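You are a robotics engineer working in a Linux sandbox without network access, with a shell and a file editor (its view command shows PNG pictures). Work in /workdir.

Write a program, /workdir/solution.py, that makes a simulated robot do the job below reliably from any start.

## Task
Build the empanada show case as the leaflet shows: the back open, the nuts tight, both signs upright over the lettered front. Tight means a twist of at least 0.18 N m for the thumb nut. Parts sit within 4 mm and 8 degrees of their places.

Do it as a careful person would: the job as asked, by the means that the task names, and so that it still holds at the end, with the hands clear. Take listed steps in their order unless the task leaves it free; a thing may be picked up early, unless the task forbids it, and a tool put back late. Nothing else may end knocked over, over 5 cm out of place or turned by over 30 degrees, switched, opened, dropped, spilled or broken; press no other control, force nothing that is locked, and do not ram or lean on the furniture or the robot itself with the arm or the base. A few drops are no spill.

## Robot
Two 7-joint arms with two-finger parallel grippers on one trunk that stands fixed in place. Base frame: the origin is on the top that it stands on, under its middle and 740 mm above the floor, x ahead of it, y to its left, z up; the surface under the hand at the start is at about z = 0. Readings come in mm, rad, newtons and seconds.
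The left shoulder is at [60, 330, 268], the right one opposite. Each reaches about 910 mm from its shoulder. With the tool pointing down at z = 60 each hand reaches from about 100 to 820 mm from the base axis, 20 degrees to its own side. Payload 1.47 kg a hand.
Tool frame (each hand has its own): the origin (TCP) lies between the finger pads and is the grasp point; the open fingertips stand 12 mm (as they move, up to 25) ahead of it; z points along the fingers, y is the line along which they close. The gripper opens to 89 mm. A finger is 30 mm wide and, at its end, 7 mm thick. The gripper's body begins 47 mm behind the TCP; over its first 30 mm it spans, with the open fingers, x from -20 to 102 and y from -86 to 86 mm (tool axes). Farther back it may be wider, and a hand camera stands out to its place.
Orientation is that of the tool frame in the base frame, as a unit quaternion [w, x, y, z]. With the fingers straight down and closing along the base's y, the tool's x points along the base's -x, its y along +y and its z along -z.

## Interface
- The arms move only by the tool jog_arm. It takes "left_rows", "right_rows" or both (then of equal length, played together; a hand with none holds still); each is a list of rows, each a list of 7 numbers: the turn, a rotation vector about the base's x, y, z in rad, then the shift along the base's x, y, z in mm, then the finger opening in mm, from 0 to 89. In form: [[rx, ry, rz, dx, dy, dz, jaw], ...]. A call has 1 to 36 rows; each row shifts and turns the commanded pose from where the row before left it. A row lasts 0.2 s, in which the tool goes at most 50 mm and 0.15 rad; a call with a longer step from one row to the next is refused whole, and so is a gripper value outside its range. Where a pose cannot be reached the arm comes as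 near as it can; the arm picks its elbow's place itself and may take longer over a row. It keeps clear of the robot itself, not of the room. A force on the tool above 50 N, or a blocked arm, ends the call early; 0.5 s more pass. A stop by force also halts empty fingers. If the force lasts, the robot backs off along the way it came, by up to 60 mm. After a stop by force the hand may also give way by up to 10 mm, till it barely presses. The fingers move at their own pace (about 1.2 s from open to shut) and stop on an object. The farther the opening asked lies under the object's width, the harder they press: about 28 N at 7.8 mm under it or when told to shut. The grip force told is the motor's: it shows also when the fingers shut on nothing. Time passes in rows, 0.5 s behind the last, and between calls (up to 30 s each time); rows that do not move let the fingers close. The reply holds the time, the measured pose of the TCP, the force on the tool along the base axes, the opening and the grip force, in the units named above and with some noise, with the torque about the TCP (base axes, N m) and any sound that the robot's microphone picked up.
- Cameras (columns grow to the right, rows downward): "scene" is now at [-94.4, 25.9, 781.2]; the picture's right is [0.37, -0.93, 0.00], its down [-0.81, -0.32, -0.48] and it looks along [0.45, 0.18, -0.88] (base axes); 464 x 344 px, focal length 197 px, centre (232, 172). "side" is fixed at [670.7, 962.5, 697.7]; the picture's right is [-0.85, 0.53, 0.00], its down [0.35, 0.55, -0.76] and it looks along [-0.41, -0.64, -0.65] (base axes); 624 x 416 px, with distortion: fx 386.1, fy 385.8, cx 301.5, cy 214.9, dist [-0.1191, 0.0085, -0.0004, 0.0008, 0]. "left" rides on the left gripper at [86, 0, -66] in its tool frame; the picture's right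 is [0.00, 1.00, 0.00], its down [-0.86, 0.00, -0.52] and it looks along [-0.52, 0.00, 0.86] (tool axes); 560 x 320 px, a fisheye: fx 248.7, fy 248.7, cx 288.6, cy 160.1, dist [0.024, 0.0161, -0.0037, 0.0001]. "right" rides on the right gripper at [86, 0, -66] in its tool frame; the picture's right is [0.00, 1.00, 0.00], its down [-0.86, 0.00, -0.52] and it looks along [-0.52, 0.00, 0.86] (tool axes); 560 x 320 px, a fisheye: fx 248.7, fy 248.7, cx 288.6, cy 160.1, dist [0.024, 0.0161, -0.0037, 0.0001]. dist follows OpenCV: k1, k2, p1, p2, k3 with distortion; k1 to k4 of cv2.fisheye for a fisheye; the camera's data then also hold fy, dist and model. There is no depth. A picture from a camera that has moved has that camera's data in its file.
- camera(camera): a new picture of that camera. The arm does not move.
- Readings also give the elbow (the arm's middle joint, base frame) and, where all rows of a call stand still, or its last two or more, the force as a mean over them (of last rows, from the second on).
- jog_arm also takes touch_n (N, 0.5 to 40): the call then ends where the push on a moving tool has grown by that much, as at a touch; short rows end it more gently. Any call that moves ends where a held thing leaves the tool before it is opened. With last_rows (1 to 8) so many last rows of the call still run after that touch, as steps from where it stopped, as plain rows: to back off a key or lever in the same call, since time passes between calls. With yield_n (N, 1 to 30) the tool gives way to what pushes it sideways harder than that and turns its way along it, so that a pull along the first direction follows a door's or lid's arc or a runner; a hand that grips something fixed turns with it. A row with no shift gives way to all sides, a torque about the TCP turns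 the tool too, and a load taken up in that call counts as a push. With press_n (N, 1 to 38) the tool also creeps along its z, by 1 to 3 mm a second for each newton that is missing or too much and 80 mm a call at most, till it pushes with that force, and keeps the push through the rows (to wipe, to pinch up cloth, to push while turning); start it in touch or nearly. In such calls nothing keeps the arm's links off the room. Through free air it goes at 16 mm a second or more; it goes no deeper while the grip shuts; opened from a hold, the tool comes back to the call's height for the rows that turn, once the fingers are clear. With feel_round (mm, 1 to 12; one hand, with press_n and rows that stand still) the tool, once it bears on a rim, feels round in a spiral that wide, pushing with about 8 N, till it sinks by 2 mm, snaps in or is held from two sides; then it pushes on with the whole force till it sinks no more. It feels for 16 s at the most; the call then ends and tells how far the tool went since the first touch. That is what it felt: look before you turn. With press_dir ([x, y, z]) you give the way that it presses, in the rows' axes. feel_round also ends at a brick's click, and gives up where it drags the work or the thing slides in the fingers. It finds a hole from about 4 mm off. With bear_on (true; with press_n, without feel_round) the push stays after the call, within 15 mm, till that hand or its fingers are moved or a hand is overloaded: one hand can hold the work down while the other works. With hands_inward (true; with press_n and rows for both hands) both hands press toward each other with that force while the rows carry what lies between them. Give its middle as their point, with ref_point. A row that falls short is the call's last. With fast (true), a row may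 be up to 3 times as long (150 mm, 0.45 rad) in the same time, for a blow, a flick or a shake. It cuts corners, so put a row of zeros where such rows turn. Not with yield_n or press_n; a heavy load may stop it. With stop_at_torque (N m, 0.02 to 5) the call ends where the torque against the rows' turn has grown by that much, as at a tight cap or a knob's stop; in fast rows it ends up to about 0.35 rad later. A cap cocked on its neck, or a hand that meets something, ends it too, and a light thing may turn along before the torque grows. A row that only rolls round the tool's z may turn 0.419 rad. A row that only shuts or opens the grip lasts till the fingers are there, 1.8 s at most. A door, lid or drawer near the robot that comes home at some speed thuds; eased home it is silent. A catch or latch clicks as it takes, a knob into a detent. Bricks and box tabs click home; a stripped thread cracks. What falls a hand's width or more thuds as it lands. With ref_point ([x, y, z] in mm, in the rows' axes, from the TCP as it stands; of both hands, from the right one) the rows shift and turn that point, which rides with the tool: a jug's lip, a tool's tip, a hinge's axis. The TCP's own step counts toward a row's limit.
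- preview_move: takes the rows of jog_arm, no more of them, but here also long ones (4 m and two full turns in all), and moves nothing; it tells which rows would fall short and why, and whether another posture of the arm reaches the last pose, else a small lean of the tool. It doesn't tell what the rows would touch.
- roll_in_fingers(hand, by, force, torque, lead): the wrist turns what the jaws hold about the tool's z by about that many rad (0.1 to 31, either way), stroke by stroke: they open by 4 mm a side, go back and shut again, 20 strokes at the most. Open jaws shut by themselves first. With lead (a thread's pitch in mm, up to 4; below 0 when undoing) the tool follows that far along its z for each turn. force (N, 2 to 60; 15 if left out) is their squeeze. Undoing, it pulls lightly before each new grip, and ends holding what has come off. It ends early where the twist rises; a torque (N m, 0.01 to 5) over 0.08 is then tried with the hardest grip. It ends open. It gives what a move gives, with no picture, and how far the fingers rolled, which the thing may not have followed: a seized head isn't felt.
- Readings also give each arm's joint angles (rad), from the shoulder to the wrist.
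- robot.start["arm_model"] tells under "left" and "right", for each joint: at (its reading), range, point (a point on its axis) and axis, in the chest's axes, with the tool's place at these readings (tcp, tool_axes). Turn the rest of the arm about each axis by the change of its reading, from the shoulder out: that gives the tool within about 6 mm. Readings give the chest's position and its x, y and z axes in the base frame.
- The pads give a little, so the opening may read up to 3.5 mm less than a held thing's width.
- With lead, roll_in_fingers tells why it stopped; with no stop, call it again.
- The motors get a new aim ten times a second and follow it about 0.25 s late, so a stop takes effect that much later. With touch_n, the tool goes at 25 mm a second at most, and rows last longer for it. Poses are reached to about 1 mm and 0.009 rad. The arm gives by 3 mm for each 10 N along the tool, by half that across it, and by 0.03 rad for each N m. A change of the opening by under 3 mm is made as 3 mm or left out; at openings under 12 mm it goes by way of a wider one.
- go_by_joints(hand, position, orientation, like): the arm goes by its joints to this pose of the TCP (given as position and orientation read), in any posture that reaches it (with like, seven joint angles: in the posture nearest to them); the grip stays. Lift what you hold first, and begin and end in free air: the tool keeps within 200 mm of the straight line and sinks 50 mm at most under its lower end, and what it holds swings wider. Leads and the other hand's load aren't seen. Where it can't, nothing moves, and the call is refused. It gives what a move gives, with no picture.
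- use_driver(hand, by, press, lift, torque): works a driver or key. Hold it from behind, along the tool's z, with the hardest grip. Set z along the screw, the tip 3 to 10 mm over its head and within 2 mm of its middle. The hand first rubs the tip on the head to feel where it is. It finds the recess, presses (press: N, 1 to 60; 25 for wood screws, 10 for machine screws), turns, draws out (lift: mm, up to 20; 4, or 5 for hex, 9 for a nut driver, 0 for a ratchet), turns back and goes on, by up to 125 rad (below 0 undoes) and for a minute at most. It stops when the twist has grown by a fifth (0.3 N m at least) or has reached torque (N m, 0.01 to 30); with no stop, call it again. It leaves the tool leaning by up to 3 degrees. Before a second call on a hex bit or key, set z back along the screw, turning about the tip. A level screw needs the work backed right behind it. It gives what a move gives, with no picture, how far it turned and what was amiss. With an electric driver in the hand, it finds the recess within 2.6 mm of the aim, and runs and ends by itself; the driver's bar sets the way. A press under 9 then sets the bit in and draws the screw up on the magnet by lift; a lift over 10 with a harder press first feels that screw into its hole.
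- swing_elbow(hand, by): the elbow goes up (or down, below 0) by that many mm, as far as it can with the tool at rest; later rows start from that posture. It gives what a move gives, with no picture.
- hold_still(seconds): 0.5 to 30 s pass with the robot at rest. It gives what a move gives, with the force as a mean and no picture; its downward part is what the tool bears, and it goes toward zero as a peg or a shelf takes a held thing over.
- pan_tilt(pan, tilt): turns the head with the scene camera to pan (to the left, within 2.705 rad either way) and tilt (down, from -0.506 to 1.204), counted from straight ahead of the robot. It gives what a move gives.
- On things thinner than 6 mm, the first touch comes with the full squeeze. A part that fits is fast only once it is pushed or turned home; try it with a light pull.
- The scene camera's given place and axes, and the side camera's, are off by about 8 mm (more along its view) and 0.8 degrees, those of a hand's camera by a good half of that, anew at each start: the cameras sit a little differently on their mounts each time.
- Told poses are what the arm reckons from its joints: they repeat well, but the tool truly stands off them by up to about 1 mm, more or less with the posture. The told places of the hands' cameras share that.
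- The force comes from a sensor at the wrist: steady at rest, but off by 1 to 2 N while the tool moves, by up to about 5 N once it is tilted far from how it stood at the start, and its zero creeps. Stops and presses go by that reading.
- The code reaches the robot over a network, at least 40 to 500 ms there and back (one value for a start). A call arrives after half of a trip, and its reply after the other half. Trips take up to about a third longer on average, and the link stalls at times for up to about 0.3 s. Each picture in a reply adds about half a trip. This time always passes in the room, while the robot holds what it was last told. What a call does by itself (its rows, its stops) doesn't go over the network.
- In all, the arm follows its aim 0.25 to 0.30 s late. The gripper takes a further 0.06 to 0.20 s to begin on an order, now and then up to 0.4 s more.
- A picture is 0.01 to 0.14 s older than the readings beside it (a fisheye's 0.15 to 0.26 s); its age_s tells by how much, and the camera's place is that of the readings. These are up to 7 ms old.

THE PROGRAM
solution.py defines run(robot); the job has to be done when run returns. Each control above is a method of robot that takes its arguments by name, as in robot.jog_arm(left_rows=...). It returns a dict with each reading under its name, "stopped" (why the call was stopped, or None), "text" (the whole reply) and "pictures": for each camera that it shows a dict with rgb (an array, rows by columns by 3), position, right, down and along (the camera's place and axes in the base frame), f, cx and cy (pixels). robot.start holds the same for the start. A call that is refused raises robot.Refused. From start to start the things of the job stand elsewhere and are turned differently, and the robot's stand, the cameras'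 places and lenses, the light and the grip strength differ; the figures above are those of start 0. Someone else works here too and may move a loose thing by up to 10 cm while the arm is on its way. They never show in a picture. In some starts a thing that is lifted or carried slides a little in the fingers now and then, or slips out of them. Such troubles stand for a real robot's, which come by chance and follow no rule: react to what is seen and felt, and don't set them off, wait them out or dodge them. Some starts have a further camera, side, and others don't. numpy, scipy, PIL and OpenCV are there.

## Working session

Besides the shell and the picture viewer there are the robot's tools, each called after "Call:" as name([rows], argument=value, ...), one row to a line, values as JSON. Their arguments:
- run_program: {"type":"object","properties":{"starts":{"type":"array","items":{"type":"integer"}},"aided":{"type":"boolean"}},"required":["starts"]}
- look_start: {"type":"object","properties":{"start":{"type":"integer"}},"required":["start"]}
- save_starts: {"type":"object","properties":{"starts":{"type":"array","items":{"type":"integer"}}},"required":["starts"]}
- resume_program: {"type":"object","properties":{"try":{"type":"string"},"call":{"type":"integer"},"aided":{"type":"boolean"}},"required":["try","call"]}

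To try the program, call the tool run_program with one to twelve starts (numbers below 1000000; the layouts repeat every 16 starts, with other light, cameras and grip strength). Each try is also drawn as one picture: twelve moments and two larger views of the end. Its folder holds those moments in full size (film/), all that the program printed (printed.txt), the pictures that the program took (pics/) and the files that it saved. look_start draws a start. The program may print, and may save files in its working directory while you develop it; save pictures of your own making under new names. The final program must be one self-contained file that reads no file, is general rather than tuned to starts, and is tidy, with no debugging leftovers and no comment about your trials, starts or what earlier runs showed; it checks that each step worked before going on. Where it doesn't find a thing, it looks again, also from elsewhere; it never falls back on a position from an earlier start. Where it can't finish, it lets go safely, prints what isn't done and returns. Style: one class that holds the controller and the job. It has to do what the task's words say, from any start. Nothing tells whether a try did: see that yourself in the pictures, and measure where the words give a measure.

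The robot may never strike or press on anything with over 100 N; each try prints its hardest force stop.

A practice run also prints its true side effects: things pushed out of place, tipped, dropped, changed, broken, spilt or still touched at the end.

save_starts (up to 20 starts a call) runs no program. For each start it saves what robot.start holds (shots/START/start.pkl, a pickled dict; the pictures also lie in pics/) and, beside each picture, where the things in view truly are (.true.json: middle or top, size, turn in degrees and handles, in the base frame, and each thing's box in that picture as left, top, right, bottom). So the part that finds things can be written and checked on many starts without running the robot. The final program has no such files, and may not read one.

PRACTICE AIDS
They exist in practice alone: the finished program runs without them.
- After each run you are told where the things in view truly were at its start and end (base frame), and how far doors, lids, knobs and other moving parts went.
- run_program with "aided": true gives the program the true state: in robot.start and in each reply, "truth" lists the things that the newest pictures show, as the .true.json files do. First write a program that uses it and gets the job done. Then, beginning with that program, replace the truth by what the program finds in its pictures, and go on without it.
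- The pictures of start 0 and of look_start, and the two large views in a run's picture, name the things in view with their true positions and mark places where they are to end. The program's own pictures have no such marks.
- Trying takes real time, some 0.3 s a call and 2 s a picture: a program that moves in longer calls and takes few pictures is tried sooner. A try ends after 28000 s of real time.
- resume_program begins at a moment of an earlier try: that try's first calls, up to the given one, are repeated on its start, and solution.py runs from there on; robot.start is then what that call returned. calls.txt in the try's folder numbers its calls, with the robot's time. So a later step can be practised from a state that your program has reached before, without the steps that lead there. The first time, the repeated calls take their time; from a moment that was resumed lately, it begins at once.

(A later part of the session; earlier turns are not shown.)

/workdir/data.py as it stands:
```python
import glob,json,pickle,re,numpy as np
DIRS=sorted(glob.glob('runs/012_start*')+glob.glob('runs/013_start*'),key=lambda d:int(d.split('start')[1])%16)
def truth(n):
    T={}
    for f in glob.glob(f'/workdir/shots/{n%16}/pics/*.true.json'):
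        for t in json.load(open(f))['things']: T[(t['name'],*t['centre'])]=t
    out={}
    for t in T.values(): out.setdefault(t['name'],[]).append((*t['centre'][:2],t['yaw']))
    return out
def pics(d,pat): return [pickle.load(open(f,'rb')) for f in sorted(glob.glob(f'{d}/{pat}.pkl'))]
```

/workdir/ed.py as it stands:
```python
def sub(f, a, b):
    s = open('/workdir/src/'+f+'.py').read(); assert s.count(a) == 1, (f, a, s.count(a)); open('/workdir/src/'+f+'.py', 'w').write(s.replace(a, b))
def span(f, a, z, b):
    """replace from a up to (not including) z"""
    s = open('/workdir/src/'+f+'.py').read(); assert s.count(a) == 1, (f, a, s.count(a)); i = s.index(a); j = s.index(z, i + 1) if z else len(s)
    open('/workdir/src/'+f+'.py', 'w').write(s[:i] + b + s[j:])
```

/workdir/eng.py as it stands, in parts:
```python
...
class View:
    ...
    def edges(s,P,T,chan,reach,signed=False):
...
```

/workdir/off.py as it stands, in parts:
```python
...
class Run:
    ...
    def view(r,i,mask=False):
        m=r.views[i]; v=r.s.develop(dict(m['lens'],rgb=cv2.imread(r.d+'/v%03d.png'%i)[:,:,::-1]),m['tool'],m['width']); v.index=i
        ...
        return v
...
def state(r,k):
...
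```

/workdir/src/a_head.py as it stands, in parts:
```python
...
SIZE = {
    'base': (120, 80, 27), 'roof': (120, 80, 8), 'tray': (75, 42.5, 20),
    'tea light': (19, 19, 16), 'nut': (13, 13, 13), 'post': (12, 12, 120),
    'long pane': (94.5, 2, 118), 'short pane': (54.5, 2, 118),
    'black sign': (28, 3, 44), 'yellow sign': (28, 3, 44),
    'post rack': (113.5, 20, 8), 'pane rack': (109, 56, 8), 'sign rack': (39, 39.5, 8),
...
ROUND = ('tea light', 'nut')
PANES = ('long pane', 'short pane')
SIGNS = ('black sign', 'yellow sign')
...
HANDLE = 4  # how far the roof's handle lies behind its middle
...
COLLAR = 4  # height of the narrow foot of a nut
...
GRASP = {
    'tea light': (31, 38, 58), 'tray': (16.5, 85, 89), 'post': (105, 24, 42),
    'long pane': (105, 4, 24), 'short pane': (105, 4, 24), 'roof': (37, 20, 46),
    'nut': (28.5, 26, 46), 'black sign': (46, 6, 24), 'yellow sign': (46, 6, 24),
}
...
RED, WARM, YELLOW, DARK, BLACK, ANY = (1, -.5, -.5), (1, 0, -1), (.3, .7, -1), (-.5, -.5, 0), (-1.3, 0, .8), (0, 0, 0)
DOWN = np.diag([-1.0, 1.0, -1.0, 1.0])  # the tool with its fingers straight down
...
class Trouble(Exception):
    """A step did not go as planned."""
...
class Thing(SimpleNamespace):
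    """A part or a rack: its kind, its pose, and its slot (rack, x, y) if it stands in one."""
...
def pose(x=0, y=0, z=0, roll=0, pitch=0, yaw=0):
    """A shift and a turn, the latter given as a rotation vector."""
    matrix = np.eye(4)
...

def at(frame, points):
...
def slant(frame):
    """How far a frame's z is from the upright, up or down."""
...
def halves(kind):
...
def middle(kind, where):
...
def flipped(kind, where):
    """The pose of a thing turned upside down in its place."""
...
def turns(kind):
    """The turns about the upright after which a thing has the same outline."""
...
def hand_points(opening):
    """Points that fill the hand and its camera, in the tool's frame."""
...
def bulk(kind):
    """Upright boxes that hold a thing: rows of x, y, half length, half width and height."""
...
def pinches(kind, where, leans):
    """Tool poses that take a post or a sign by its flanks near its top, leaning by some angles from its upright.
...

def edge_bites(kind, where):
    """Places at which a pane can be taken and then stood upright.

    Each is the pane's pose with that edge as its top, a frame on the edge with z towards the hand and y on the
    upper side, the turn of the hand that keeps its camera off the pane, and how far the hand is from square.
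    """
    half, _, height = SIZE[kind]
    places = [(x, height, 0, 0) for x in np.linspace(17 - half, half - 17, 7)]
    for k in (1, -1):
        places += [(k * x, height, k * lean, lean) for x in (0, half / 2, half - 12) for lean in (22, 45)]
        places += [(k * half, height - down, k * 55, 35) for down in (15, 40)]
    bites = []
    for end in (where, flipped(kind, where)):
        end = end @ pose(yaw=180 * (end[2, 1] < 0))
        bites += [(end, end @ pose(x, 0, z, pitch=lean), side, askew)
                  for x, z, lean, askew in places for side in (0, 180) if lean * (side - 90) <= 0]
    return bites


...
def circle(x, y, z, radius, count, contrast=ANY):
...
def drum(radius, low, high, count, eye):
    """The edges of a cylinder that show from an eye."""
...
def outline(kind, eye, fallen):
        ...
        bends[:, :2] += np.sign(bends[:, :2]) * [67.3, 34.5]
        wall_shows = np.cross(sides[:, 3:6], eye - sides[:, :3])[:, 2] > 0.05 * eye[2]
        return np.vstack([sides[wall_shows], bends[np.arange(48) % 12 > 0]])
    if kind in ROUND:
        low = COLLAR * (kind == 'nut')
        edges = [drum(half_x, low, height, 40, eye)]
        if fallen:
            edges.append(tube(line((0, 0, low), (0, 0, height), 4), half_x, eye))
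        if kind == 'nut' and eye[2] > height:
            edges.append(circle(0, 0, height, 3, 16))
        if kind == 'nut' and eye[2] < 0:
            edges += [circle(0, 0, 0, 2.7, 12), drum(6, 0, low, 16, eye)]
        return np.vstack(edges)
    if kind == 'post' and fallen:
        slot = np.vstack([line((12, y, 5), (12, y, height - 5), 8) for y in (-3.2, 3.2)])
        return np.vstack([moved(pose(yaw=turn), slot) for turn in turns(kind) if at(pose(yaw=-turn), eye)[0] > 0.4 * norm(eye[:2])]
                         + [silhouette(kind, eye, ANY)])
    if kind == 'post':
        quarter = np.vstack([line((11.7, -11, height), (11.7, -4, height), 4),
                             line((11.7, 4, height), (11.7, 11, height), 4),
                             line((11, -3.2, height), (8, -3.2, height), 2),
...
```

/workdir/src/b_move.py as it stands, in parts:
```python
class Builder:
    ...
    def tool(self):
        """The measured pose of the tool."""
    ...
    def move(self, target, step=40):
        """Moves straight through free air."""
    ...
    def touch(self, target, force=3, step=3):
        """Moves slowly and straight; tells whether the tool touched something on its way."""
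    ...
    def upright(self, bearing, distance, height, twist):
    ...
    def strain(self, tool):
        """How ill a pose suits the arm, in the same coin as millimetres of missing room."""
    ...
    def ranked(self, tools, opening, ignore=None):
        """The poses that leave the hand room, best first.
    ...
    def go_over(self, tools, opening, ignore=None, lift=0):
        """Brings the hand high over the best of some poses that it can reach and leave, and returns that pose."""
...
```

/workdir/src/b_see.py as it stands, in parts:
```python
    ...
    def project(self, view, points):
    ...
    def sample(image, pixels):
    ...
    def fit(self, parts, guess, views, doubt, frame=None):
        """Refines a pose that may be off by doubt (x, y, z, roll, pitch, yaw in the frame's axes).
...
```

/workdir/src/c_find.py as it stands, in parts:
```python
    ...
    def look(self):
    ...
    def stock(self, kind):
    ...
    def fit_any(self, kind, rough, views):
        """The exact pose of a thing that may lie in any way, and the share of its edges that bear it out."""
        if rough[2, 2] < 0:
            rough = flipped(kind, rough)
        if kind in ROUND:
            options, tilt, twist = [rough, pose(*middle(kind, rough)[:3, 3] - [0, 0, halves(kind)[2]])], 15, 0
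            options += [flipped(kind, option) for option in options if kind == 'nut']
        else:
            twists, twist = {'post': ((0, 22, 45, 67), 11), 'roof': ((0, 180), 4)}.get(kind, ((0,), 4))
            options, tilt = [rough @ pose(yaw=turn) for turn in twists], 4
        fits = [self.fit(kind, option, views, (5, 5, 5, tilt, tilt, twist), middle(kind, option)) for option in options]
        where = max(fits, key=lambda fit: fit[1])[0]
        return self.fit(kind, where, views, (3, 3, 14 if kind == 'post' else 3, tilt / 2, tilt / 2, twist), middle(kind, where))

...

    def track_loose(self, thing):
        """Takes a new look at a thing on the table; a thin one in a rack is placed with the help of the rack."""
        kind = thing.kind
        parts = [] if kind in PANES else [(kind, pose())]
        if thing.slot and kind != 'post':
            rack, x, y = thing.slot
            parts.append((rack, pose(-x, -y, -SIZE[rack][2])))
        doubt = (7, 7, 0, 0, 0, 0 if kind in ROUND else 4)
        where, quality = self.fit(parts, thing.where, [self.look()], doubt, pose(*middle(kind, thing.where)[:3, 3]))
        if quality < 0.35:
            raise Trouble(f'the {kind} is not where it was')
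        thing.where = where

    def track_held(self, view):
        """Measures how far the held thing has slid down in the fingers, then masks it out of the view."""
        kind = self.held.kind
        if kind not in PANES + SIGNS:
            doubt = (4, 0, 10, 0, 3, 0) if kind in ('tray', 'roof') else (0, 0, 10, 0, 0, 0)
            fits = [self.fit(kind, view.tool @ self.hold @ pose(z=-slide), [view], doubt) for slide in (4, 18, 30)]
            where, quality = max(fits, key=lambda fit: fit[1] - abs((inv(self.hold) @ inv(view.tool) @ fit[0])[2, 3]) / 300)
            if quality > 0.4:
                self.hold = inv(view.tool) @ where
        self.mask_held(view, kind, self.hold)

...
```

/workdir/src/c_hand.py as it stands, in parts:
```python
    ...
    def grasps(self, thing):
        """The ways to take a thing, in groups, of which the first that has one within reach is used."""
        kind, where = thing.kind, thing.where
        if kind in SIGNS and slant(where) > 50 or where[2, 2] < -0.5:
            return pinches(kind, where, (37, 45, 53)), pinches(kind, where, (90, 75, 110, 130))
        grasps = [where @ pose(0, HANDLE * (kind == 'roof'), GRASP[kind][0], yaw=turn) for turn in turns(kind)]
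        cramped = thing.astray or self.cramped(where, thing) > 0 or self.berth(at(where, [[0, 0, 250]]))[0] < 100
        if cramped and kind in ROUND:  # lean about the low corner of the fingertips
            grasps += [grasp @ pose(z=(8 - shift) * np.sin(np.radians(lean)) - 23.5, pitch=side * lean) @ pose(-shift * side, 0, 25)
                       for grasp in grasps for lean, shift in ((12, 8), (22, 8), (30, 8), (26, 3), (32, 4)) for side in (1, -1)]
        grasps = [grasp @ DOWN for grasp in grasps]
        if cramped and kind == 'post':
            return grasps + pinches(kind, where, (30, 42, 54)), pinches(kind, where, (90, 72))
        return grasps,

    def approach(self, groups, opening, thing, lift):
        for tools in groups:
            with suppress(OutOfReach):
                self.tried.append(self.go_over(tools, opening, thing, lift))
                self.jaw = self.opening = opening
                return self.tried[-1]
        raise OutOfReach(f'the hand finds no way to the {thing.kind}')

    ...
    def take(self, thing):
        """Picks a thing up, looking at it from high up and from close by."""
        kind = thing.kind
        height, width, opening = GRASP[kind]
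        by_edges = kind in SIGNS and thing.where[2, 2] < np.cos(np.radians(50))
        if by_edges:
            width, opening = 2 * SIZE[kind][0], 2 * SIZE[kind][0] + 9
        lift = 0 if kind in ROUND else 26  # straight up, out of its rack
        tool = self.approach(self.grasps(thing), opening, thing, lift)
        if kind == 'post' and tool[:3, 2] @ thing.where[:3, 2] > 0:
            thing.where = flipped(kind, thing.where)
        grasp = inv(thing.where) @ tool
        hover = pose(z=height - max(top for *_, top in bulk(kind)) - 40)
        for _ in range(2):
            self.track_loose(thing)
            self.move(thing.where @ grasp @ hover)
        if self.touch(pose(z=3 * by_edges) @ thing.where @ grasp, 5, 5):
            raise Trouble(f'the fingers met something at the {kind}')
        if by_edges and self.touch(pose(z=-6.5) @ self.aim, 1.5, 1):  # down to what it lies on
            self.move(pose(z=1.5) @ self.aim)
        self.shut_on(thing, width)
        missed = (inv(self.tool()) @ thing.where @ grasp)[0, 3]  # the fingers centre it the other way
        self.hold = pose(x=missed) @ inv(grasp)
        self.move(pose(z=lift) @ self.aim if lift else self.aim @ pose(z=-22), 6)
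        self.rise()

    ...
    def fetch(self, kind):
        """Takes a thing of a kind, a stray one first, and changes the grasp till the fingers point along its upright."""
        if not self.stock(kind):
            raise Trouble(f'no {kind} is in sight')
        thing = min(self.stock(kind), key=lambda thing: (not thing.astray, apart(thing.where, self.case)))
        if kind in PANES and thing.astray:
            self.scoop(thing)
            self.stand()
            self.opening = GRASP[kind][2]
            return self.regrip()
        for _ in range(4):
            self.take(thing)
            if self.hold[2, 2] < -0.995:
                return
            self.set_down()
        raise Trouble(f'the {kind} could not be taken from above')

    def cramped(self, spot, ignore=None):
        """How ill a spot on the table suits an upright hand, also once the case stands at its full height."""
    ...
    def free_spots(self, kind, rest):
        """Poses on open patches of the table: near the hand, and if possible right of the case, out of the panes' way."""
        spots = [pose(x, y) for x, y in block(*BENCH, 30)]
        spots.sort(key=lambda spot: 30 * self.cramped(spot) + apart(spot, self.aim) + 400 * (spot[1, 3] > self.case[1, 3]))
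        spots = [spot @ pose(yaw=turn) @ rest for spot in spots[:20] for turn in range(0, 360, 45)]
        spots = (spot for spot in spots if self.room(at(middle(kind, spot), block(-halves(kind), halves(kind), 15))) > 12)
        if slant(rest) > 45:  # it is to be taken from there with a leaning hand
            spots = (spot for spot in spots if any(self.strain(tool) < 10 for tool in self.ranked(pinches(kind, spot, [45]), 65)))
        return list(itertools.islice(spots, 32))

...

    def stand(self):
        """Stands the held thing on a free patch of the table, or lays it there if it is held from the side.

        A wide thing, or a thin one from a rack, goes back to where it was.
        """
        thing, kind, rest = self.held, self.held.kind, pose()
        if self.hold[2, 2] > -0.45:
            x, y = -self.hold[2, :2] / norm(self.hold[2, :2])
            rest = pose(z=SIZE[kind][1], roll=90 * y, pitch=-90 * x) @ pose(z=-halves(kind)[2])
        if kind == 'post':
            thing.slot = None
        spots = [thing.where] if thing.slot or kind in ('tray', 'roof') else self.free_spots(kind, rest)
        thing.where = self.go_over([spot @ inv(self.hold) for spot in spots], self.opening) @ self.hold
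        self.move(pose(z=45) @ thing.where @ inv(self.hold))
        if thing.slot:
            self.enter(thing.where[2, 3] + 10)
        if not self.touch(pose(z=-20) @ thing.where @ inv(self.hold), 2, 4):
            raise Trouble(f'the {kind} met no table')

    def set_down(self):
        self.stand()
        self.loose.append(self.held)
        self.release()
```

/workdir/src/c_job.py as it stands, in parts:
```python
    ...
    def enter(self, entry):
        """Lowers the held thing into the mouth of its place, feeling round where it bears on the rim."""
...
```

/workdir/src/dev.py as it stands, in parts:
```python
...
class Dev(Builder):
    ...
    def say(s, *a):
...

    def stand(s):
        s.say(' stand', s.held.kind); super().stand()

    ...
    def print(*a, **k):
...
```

View /workdir/v/a.png

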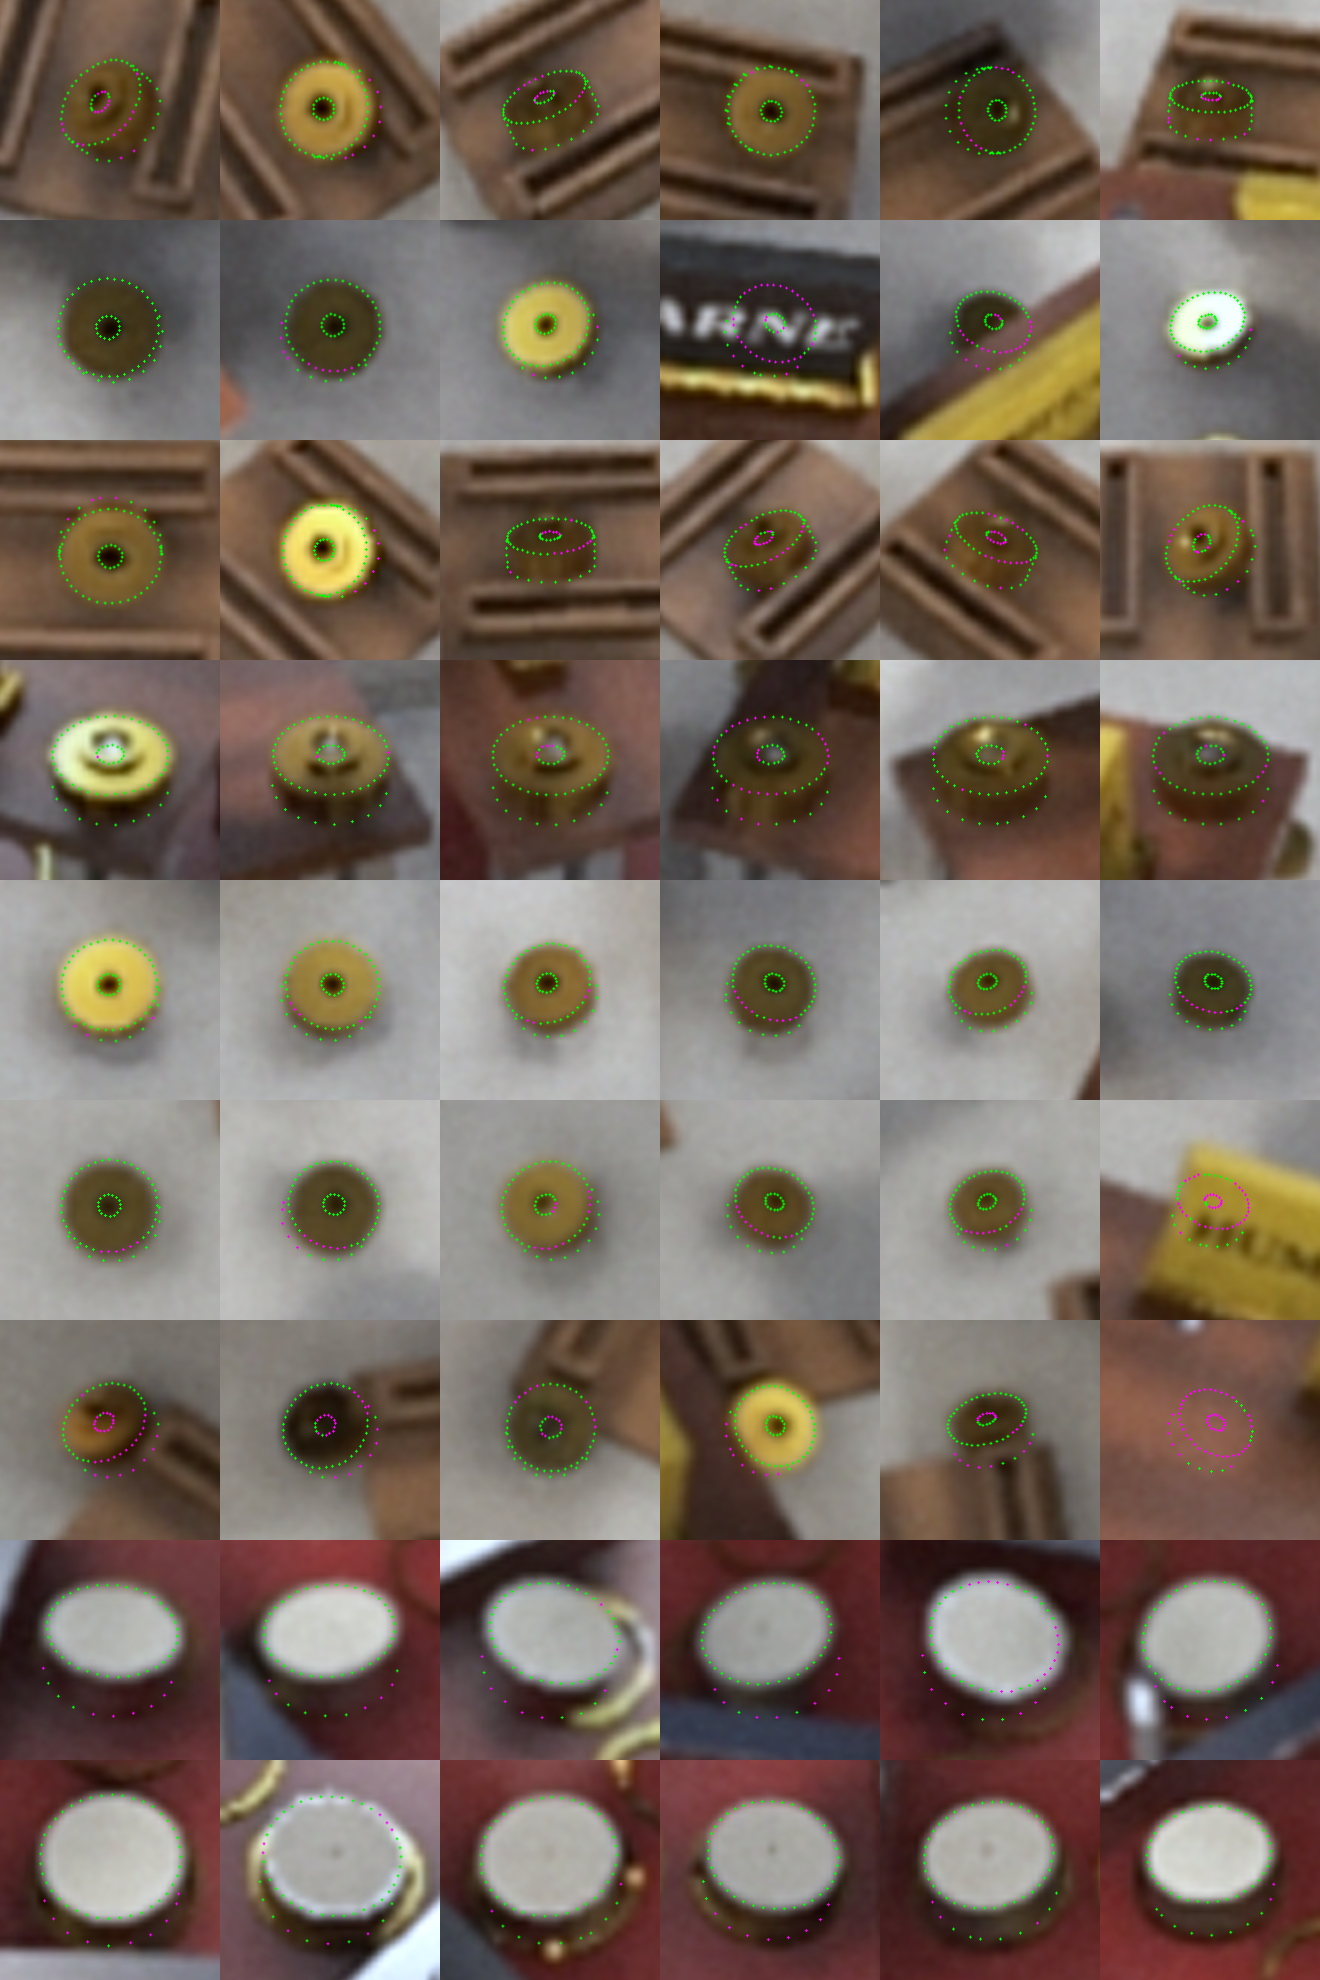

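```bash
cd /workdir; python3 - <<'E'
from ed import *
sub('a_head', '''        if kind == 'nut' and eye[2] > height:
            edges.append(circle(0, 0, height, 3, 16))
        if kind == 'nut' and eye[2] < 0:
            edges += [circle(0, 0, 0, 2.7, 12), drum(6, 0, low, 16, eye)]
''', '''        if kind == 'nut' and not 0 < eye[2] < height:
            edges.append(circle(0, 0, np.clip(eye[2], 0, height), 2.8, 16, DARK))
''')
E
python3 t5.py; python3 t4.py
```

```text
030_start70 4 nut known [([169.0, 376.0], np.float64(0.78)), ([209.0, 53.0], np.float64(0.59)), ([167.0, 270.0], np.float64(0.92))]
  20s 394 MB ['0.93 [167. 270.   6.] z1.00', '0.93 [167. 270.   6.] z1.00', '0.81 [220. 301.   6.] z1.00', '0.80 [220. 301.   6.] z1.00', '0.80 [213.  54.  17.] z0.84']
  new [212.94  53.54  17.33] [-0.54 -0.02  0.84]
  new [220.35 301.14   6.5 ] [-0.  0.  1.]
030_start70 9 nut known [([167.0, 270.0], np.float64(0.92)), ([170.0, 376.0], np.float64(0.81)), ([220.0, 301.0], np.float64(0.83))]
  5s 398 MB ['0.79 [212.  61.  17.] z0.86', '0.77 [212.  61.  16.] z0.84']
  new [212.11  60.65  16.45] [-0.54 -0.07  0.84]
030_start70 17 nut known [([169.0, 376.0], np.float64(0.71)), ([220.0, 301.0], np.float64(0.56)), ([329.0, 116.0], np.float64(0.69))]
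  12s 485 MB ['0.74 [329. 116. 162.] z-1.00', '0.74 [329. 116. 162.] z-1.00', '0.73 [360.  -3.   6.] z1.00', '0.73 [360.  -3.   6.] z1.00', '0.72 [360.  -3.   6.] z1.00']
  new [328.75 115.77 162.08] [ 0.  0. -1.]
  new [360.26  -3.13   6.5 ] [-0. -0.  1.]
030_start74 4 nut known [([178.0, 290.0], np.float64(0.77)), ([190.0, 212.0], np.float64(0.73)), ([159.0, 142.0], np.float64(0.8))]
  15s 500 MB ['0.83 [159. 141.   7.] z0.99', '0.83 [159. 141.   7.] z0.99', '0.82 [159. 141.   7.] z0.99', '0.82 [159. 141.   7.] z0.99', '0.65 [226.  91.   8.] z0.91']
  new [159.21 141.34   6.5 ] [-0.  0.  1.]
  new [225.73  91.42   7.85] [0.08 0.41 0.91]
030_start74 0 tea light known [([270.0, -37.0], np.float64(0.97))]
  12s 500 MB ['0.81 [388. 202.  39.] z0.98', '0.81 [388. 202.  39.] z0.98', '0.30 [391. 326.   6.] z0.99', '0.28 [391. 326.   6.] z0.99', '0.24 [466. 305.  15.] z0.95']
  new [388.42 201.89  39.38] [ 0.17 -0.07  0.98]
030_start70 0 tea light known [([442.0, 32.0], np.float64(0.98))]
  11s 500 MB ['0.90 [378. 199.  35.] z1.00', '0.90 [378. 199.  35.] z1.00', '0.90 [378. 199.  35.] z1.00', '0.90 [378. 199.  35.] z1.00', '0.37 [477.  78.  72.] z0.94']
  new [377.94 198.54  35.02] [-0. -0.  1.]
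runs/018_start48 115 v [68] z53 old 0.63 new 0.82 flipped 0.76 [252.39 221.06   0.  ]
runs/018_start49 320 v [129] z315 old 0.73 new 0.85 flipped 0.79 [277.46 250.29   0.  ]
runs/018_start49 332 v [138] z54 old 0.06 new 0.06 flipped 0.03 [257.03 146.46   0.  ]
runs/018_start55 361 v [133] z52 old 0.26 new 0.27 flipped 0.11 [248.8  250.85   0.  ]
runs/018_start58 142 v [86] z52 old 0.90 new 0.82 flipped 0.76 [178.04 288.07   0.  ]
runs/018_start60 145 v [70] z54 old 0.63 new 0.71 flipped 0.65 [258.83 196.52   0.  ]
runs/018_start60 182 v [79] z53 old 0.69 new 0.78 flipped 0.69 [259.67 191.44   0.  ]
runs/018_start60 209 v [100] z54 old 0.28 new 0.17 flipped 0.12 [215.69 544.48   0.  ]
runs/030_start70 209 v [118] z315 old 0.79 new 0.80 flipped 0.73 [207.42  53.44  14.14]
runs/030_start70 210 v [119] z68 old 0.35 new 0.48 flipped 0.27 [208.3   52.89  14.14]
runs/030_start70 235 v [136] z60 old 0.60 new 0.57 flipped 0.51 [210.63  60.38   6.86]
runs/030_start70 237 v [138] z53 old 0.49 new 0.43 flipped 0.66 [332.62   1.94   0.  ]
runs/030_start70 385 v [206] z315 old 0.71 new 0.69 flipped 0.66 [328.94 115.75 151.51]
runs/030_start70 386 v [207] z205 old 0.54 new 0.54 flipped 0.54 [329.41 115.9  151.51]
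runs/030_start70 423 v [226] z205 old 0.46 new 0.51 flipped 0.32 [329.3  115.88 151.57]
high 95 q [0.87 0.94 0.71] err old 1.2763888059978807 new 1.2347341435479584
close 91 q [0.81 0.87 0.51] err old 1.0310430065942653 new 1.0393465486725513
```

```bash
cd /workdir; cat > t6.py <<'E'
from off import *
Z=np.arange(9,22.1,1)
def prof(s,w,views):
    P=[]
    for v in views:
        px=s.project(v,at(w,[[(0,0,z) for z in Z]]))
        if s.sample(v.free,px).all(): b=s.sample(v.rgb,px)[0,:,:2].sum(1)+10; P.append(b/b.max())
    return np.mean(P,0) if P else np.zeros(len(Z))
out=[]
for d in sorted(glob.glob('runs/018_start*')+glob.glob('runs/029_start3')+glob.glob('runs/030_start7[014]')):
    r=Run(d[5:])
    for k,f in enumerate(r.fits):
        if f['kind']=='nut' and len(f['views'])==1 and f['doubt'] is not None and f['doubt'][0]==7:
            v=r.view(f['views'][0]); g=f['guess']; fr=pose(*middle('nut',g)[:3,3])
            w,q=r.s.fit('nut',g,[v],f['doubt'],fr); p=prof(r.s,w,[v]); out.append((d[5:],k,v.tool[2,3]<230,q,p))
for c in (0,1):
    A=[o for o in out if o[2]==c and o[3]>0.35]; print('close' if c else 'high',np.mean([o[4] for o in A],0))
    A.sort(key=lambda o:o[4][7:10].mean()-o[4][3:6].mean())
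    for o in A[:10]: print(o[0],o[1],'%.2f'%o[3],o[4],'%.2f'%(o[4][7:10].mean()-o[4][3:6].mean()))
for d,k,c,z in (('030_start70',4,[212.94,53.54,17.33],[-.54,-.02,.84]),('030_start70',9,[212.11,60.65,16.45],[-.54,-.07,.84]),('030_start70',17,[328.81,115.86,158.13],[0,0,1]),('030_start70',17,[360.26,-3.13,6.5],[0,0,1]),('030_start74',4,[225.73,91.42,7.85],[.08,.41,.91]),('030_start74',4,[159.21,141.34,6.5],[0,0,1])):
    r=Run(d); kind,views,area=state(r,k); ax=np.cross([0,0,1],z); ax=ax/(norm(ax)+1e-9)*np.degrees(np.arccos(z[2]/norm(z)))
    print(d,k,prof(r.s,pose(*c,*ax)@pose(z=-6.5),views))
E
python3 t6.py
```

```text
high [0.8  0.74 0.69 0.66 0.64 0.64 0.65 0.69 0.74 0.79 0.84 0.89 0.94 0.99]
018_start60 191 1.00 [1.   0.97 0.96 0.93 0.9  0.87 0.84 0.81 0.78 0.75 0.78 0.83 0.9  0.97] -0.12
018_start58 122 0.97 [0.97 0.94 0.91 0.88 0.85 0.82 0.78 0.75 0.72 0.72 0.78 0.87 0.94 1.  ] -0.12
030_start70 234 0.79 [1.   0.98 0.96 0.92 0.91 0.87 0.85 0.81 0.79 0.75 0.73 0.7  0.68 0.68] -0.11
018_start50 136 1.00 [1.   0.97 0.95 0.92 0.89 0.87 0.84 0.81 0.78 0.81 0.85 0.89 0.94 1.  ] -0.10
018_start49 382 0.94 [1.   0.98 0.96 0.94 0.91 0.89 0.87 0.84 0.82 0.81 0.82 0.83 0.83 0.84] -0.09
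018_start62 243 0.91 [0.92 0.82 0.74 0.71 0.68 0.65 0.62 0.59 0.56 0.66 0.75 0.83 0.92 1.  ] -0.08
018_start50 113 0.91 [0.89 0.81 0.77 0.73 0.69 0.65 0.59 0.56 0.61 0.69 0.77 0.85 0.92 1.  ] -0.07
018_start60 204 1.00 [0.91 0.83 0.79 0.74 0.7  0.66 0.61 0.62 0.68 0.73 0.8  0.86 0.92 1.  ] -0.03
018_start57 209 0.94 [0.84 0.81 0.79 0.76 0.73 0.7  0.68 0.65 0.71 0.76 0.82 0.89 0.94 1.  ] -0.03
030_start74 267 1.00 [1.   1.   0.98 0.98 0.97 0.97 0.97 0.96 0.95 0.95 0.95 0.95 0.97 0.98] -0.02
close [0.61 0.5  0.44 0.38 0.36 0.4  0.47 0.55 0.71 0.83 0.87 0.91 0.94 0.96]
030_start70 386 0.54 [0.77 0.78 0.82 0.96 1.   0.95 0.86 0.8  0.8  0.68 0.54 0.83 0.97 0.88] -0.21
030_start70 423 0.51 [0.39 0.38 0.42 0.53 0.57 0.5  0.44 0.43 0.43 0.4  0.44 0.73 1.   0.81] -0.11
018_start63 144 0.95 [0.63 0.63 0.63 0.63 0.62 0.6  0.57 0.55 0.6  0.68 0.76 0.83 0.92 1.  ] -0.00
018_start58 142 0.82 [0.31 0.31 0.31 0.31 0.31 0.3  0.29 0.28 0.27 0.36 0.5  0.63 0.79 1.  ] -0.00
030_start70 237 0.43 [0.41 0.37 0.3  0.21 0.17 0.17 0.18 0.17 0.17 0.25 0.61 1.   1.   0.69] 0.01
018_start51 218 0.91 [0.42 0.49 0.58 0.63 0.66 0.67 0.68 0.67 0.67 0.67 0.7  0.74 0.88 1.  ] 0.02
018_start62 206 0.92 [0.5  0.59 0.67 0.74 0.78 0.8  0.81 0.81 0.79 0.78 0.79 0.83 0.92 1.  ] 0.02
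018_start55 412 0.75 [0.54 0.63 0.71 0.84 0.93 0.94 0.94 0.93 0.92 0.95 1.   0.94 0.93 0.96] 0.03
018_start50 137 0.94 [0.5  0.53 0.6  0.67 0.74 0.8  0.8  0.79 0.77 0.76 0.76 0.8  0.86 1.  ] 0.04
018_start58 123 0.91 [0.37 0.44 0.55 0.65 0.72 0.76 0.76 0.75 0.74 0.74 0.75 0.8  0.88 1.  ] 0.04
030_start70 4 [0.66 0.65 0.63 0.59 0.55 0.54 0.56 0.62 0.72 0.82 0.85 0.85 0.87 0.87]
030_start70 9 [0.71 0.66 0.62 0.58 0.55 0.52 0.51 0.53 0.59 0.71 0.8  0.85 0.89 0.92]
030_start70 17 [0.47 0.56 0.67 0.74 0.76 0.77 0.75 0.76 0.77 0.82 0.9  0.87 0.82 0.79]
030_start70 17 [0.74 0.68 0.62 0.59 0.59 0.59 0.62 0.68 0.75 0.81 0.86 0.9  0.94 0.96]
030_start74 4 [0.78 0.76 0.74 0.71 0.7  0.68 0.67 0.67 0.68 0.72 0.78 0.85 0.92 0.99]
030_start74 4 [0.91 0.86 0.82 0.79 0.76 0.74 0.73 0.75 0.78 0.82 0.87 0.91 0.96 0.99]
```

```bash
cd /workdir; python3 - <<'E'
from ed import *
sub('a_head', '''        if kind == 'nut' and not 0 < eye[2] < height:
            edges.append(circle(0, 0, np.clip(eye[2], 0, height), 2.8, 16, DARK))
''', '''        if kind == 'nut' and eye[2] > height:
            edges.append(circle(0, 0, height, 3, 16))
        if kind == 'nut' and eye[2] < 0:
            edges += [circle(0, 0, 0, 2.7, 12), drum(6, 0, low, 16, eye)]
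''')
sub('c_find', '''            options += [flipped(kind, option) for option in options if kind == 'nut']
''', '')
span('c_find', "    def track_loose(self", "    def track_held", '''    def track_loose(self, thing, close):
        """Takes a new look at a thing on the table.

        A thin one in a rack is placed with the help of the rack. From close by, a nut shows which way up it lies.
        """
        kind, where, views = thing.kind, thing.where, [self.look()]
        parts = [] if kind in PANES else [(kind, pose())]
        if thing.slot and kind != 'post':
            rack, x, y = thing.slot
            parts.append((rack, pose(-x, -y, -SIZE[rack][2])))
        doubt, frame = (7, 7, 0, 0, 0, 0 if kind in ROUND and slant(where) < 5 else 4), pose(*middle(kind, where)[:3, 3])
        fit = self.fit(parts, where, views, doubt, frame)
        if close and kind == 'nut' and abs(frame[2, 3] - halves(kind)[2]) < 0.1:
            other, quality = self.fit(parts, flipped(kind, where), views, doubt, frame)
            fit = (other, quality) if quality > fit[1] + 0.05 else fit
        if fit[1] < 0.35:
            raise Trouble(f'the {kind} is not where it was')
        thing.where = fit[0]

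''')
sub('a_head', '''def edge_bites(kind, where):''', '''def rim_pinches(kind, where, lean, offset):
    """Tool poses that take a round thing by its rim at an offset in the tool's x, leaning by an angle from its upright."""
    centre = where @ pose(z=(SIZE[kind][2] + COLLAR * (kind == 'nut')) / 2)
    spin = np.degrees(np.arctan2(where[2, 1], where[2, 0]))  # keeps the fingers' closing line level
    return [centre @ pose(yaw=spin + turn) @ pose(pitch=-lean) @ pose(offset, 0, 23.5 if offset else 18) @ DOWN
            for turn in (turns(kind) if slant(where) < 45 else (0, 180))]


def edge_bites(kind, where):''')
span('c_hand', "        grasps = [where @ pose(0, HANDLE", "    def approach", '''        if kind in ROUND and where[2, 2] < -0.7:  # two quarter turns about a corner of the fingertips right it
            return rim_pinches(kind, where, 120, -12.4), *self.grasps(Thing(kind, flipped(kind, where)))
        if kind in ROUND and where[2, 2] < 0.7:
            return rim_pinches(kind, where, 30, -12.4), rim_pinches(kind, where, 90, 0) + rim_pinches(kind, where, -90, 0)
        if kind in SIGNS and slant(where) > 50 or where[2, 2] < -0.5:
            return pinches(kind, where, (37, 45, 53)), pinches(kind, where, (90, 75, 110, 130))
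        grasps = [where @ pose(0, HANDLE * (kind == 'roof'), GRASP[kind][0], yaw=turn) for turn in turns(kind)]
        if kind in ROUND and (thing.astray or self.cramped(where, thing) > 0):  # lean about the low corner of the fingertips
            grasps += [grasp @ pose(z=(8 - shift) * np.sin(np.radians(lean)) - 23.5, pitch=side * lean) @ pose(-shift * side, 0, 25)
                       for grasp in grasps for lean, shift in ((12, 8), (22, 8), (30, 8), (26, 3), (32, 4)) for side in (1, -1)]
        grasps = [grasp @ DOWN for grasp in grasps]
        if kind != 'post':
            return grasps,
        groups = grasps + pinches(kind, where, (30, 42, 54)), pinches(kind, where, (90, 72))
        return groups if thing.astray else (grasps, *groups)

''')
sub('c_hand', '''        kind, where = thing.kind, thing.where
        if kind in SIGNS and slant(where) > 50 or where[2, 2] < -0.5:
            return pinches(kind, where, (37, 45, 53)), pinches(kind, where, (90, 75, 110, 130))
''', '''        kind, where = thing.kind, thing.where
''')
sub('c_hand', '''        if kind == 'post' and tool[:3, 2] @ thing.where[:3, 2] > 0:
            thing.where = flipped(kind, thing.where)
        grasp = inv(thing.where) @ tool
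        hover = pose(z=height - max(top for *_, top in bulk(kind)) - 40)
        for _ in range(2):
            self.track_loose(thing)
            self.move(thing.where @ grasp @ hover)
''', '''        if kind == 'post' and tool[:3, 2] @ thing.where[:3, 2] > 0:
            thing.where = flipped(kind, thing.where)
        grasp = inv(thing.where) @ tool
        hover = pose(z=height - max(top for *_, top in bulk(kind)) - 40)
        for close in (False, True):
            axis = thing.where[:3, 2]
            self.track_loose(thing, close)
            if axis @ thing.where[:3, 2] < 0:
                grasp = flipped(kind, pose()) @ grasp
            self.move(thing.where @ grasp @ hover)
''')
sub('c_hand', '''        for _ in range(4):
            self.take(thing)
            if self.hold[2, 2] < -0.995:
                return
''', '''        for _ in range(7):
            unsure = kind == 'nut' and thing.astray  # which way up it is shows only on the table
            self.take(thing)
            if self.hold[2, 2] < -0.995 and not unsure:
                return
''')
sub('c_hand', '''            spots = (spot for spot in spots if any(self.strain(tool) < 10 for tool in self.ranked(pinches(kind, spot, [45]), 65)))
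''', '''            spots = (spot for spot in spots if any(self.strain(tool) < 10 for tool in self.ranked(self.grasps(Thing(kind, spot))[0], 65)))
''')
span('c_hand', "    def stand(self)", "    def set_down", '''    def stand(self, slot=None):
        """Stands the held thing in a slot or on a free patch of the table, or lays it there if it is held from the side.

        A wide thing that lay level goes back to where it was.
        """
        thing, kind, rest = self.held, self.held.kind, pose()
        if self.hold[2, 2] > 0.7:
            rest = flipped(kind, rest)
        elif self.hold[2, 2] > -0.45:
            x, y = -self.hold[2, :2] / norm(self.hold[2, :2])
            rest = pose(z=SIZE[kind][1], roll=90 * y, pitch=-90 * x) @ pose(z=-halves(kind)[2])
        if slot:
            rack, x, y = slot
            spots = [self.stock(rack)[0].where @ pose(x, y, SIZE[rack][2], yaw=turn) for turn in turns(kind)]
        else:
            spots = [thing.where] * (kind in ('tray', 'roof') and not thing.astray) or self.free_spots(kind, rest)
        tools = [spot @ inv(self.hold) for spot in spots]
        raised = pose(z=max(0, 1 - at(tools[0], hand_points(self.width))[:, 2].min()) if tools else 0)  # for the fingertips
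        tool = self.go_over([raised @ tool for tool in tools], self.opening)
        self.move(pose(z=45) @ tool)
        if slot:
            self.enter(SIZE[rack][2] + 10)
        if not self.touch(pose(z=-20) @ tool, 2, 4):
            raise Trouble(f'the {kind} met no table')
        thing.where, thing.slot = inv(raised) @ tool @ self.hold, slot

''')
sub('c_hand', '''    def set_down(self):
        self.stand()
''', '''    def set_down(self):
        self.stand(self.held.slot if self.held.kind != 'post' else None)
''')
sub('dev', '''    def stand(s):
        s.say(' stand', s.held.kind); super().stand()''', '''    def stand(s, slot=None):
        s.say(' stand', s.held.kind, slot or ''); super().stand(slot)''')
E
sed -n 1,30p src/c_hand.py
```

```text
    # ---------------------------------------------------------------- taking and setting down

    def grasps(self, thing):
        """The ways to take a thing, in groups, of which the first that has one within reach is used."""
        kind, where = thing.kind, thing.where
        if kind in ROUND and where[2, 2] < -0.7:  # two quarter turns about a corner of the fingertips right it
            return rim_pinches(kind, where, 120, -12.4), *self.grasps(Thing(kind, flipped(kind, where)))
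        if kind in ROUND and where[2, 2] < 0.7:
            return rim_pinches(kind, where, 30, -12.4), rim_pinches(kind, where, 90, 0) + rim_pinches(kind, where, -90, 0)
        if kind in SIGNS and slant(where) > 50 or where[2, 2] < -0.5:
            return pinches(kind, where, (37, 45, 53)), pinches(kind, where, (90, 75, 110, 130))
        grasps = [where @ pose(0, HANDLE * (kind == 'roof'), GRASP[kind][0], yaw=turn) for turn in turns(kind)]
        if kind in ROUND and (thing.astray or self.cramped(where, thing) > 0):  # lean about the low corner of the fingertips
            grasps += [grasp @ pose(z=(8 - shift) * np.sin(np.radians(lean)) - 23.5, pitch=side * lean) @ pose(-shift * side, 0, 25)
                       for grasp in grasps for lean, shift in ((12, 8), (22, 8), (30, 8), (26, 3), (32, 4)) for side in (1, -1)]
        grasps = [grasp @ DOWN for grasp in grasps]
        if kind != 'post':
            return grasps,
        groups = grasps + pinches(kind, where, (30, 42, 54)), pinches(kind, where, (90, 72))
        return groups if thing.astray else (grasps, *groups)

    def approach(self, groups, opening, thing, lift):
        for tools in groups:
            with suppress(OutOfReach):
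                self.tried.append(self.go_over(tools, opening, thing, lift))
                self.jaw = self.opening = opening
                return self.tried[-1]
        raise OutOfReach(f'the hand finds no way to the {thing.kind}')
```

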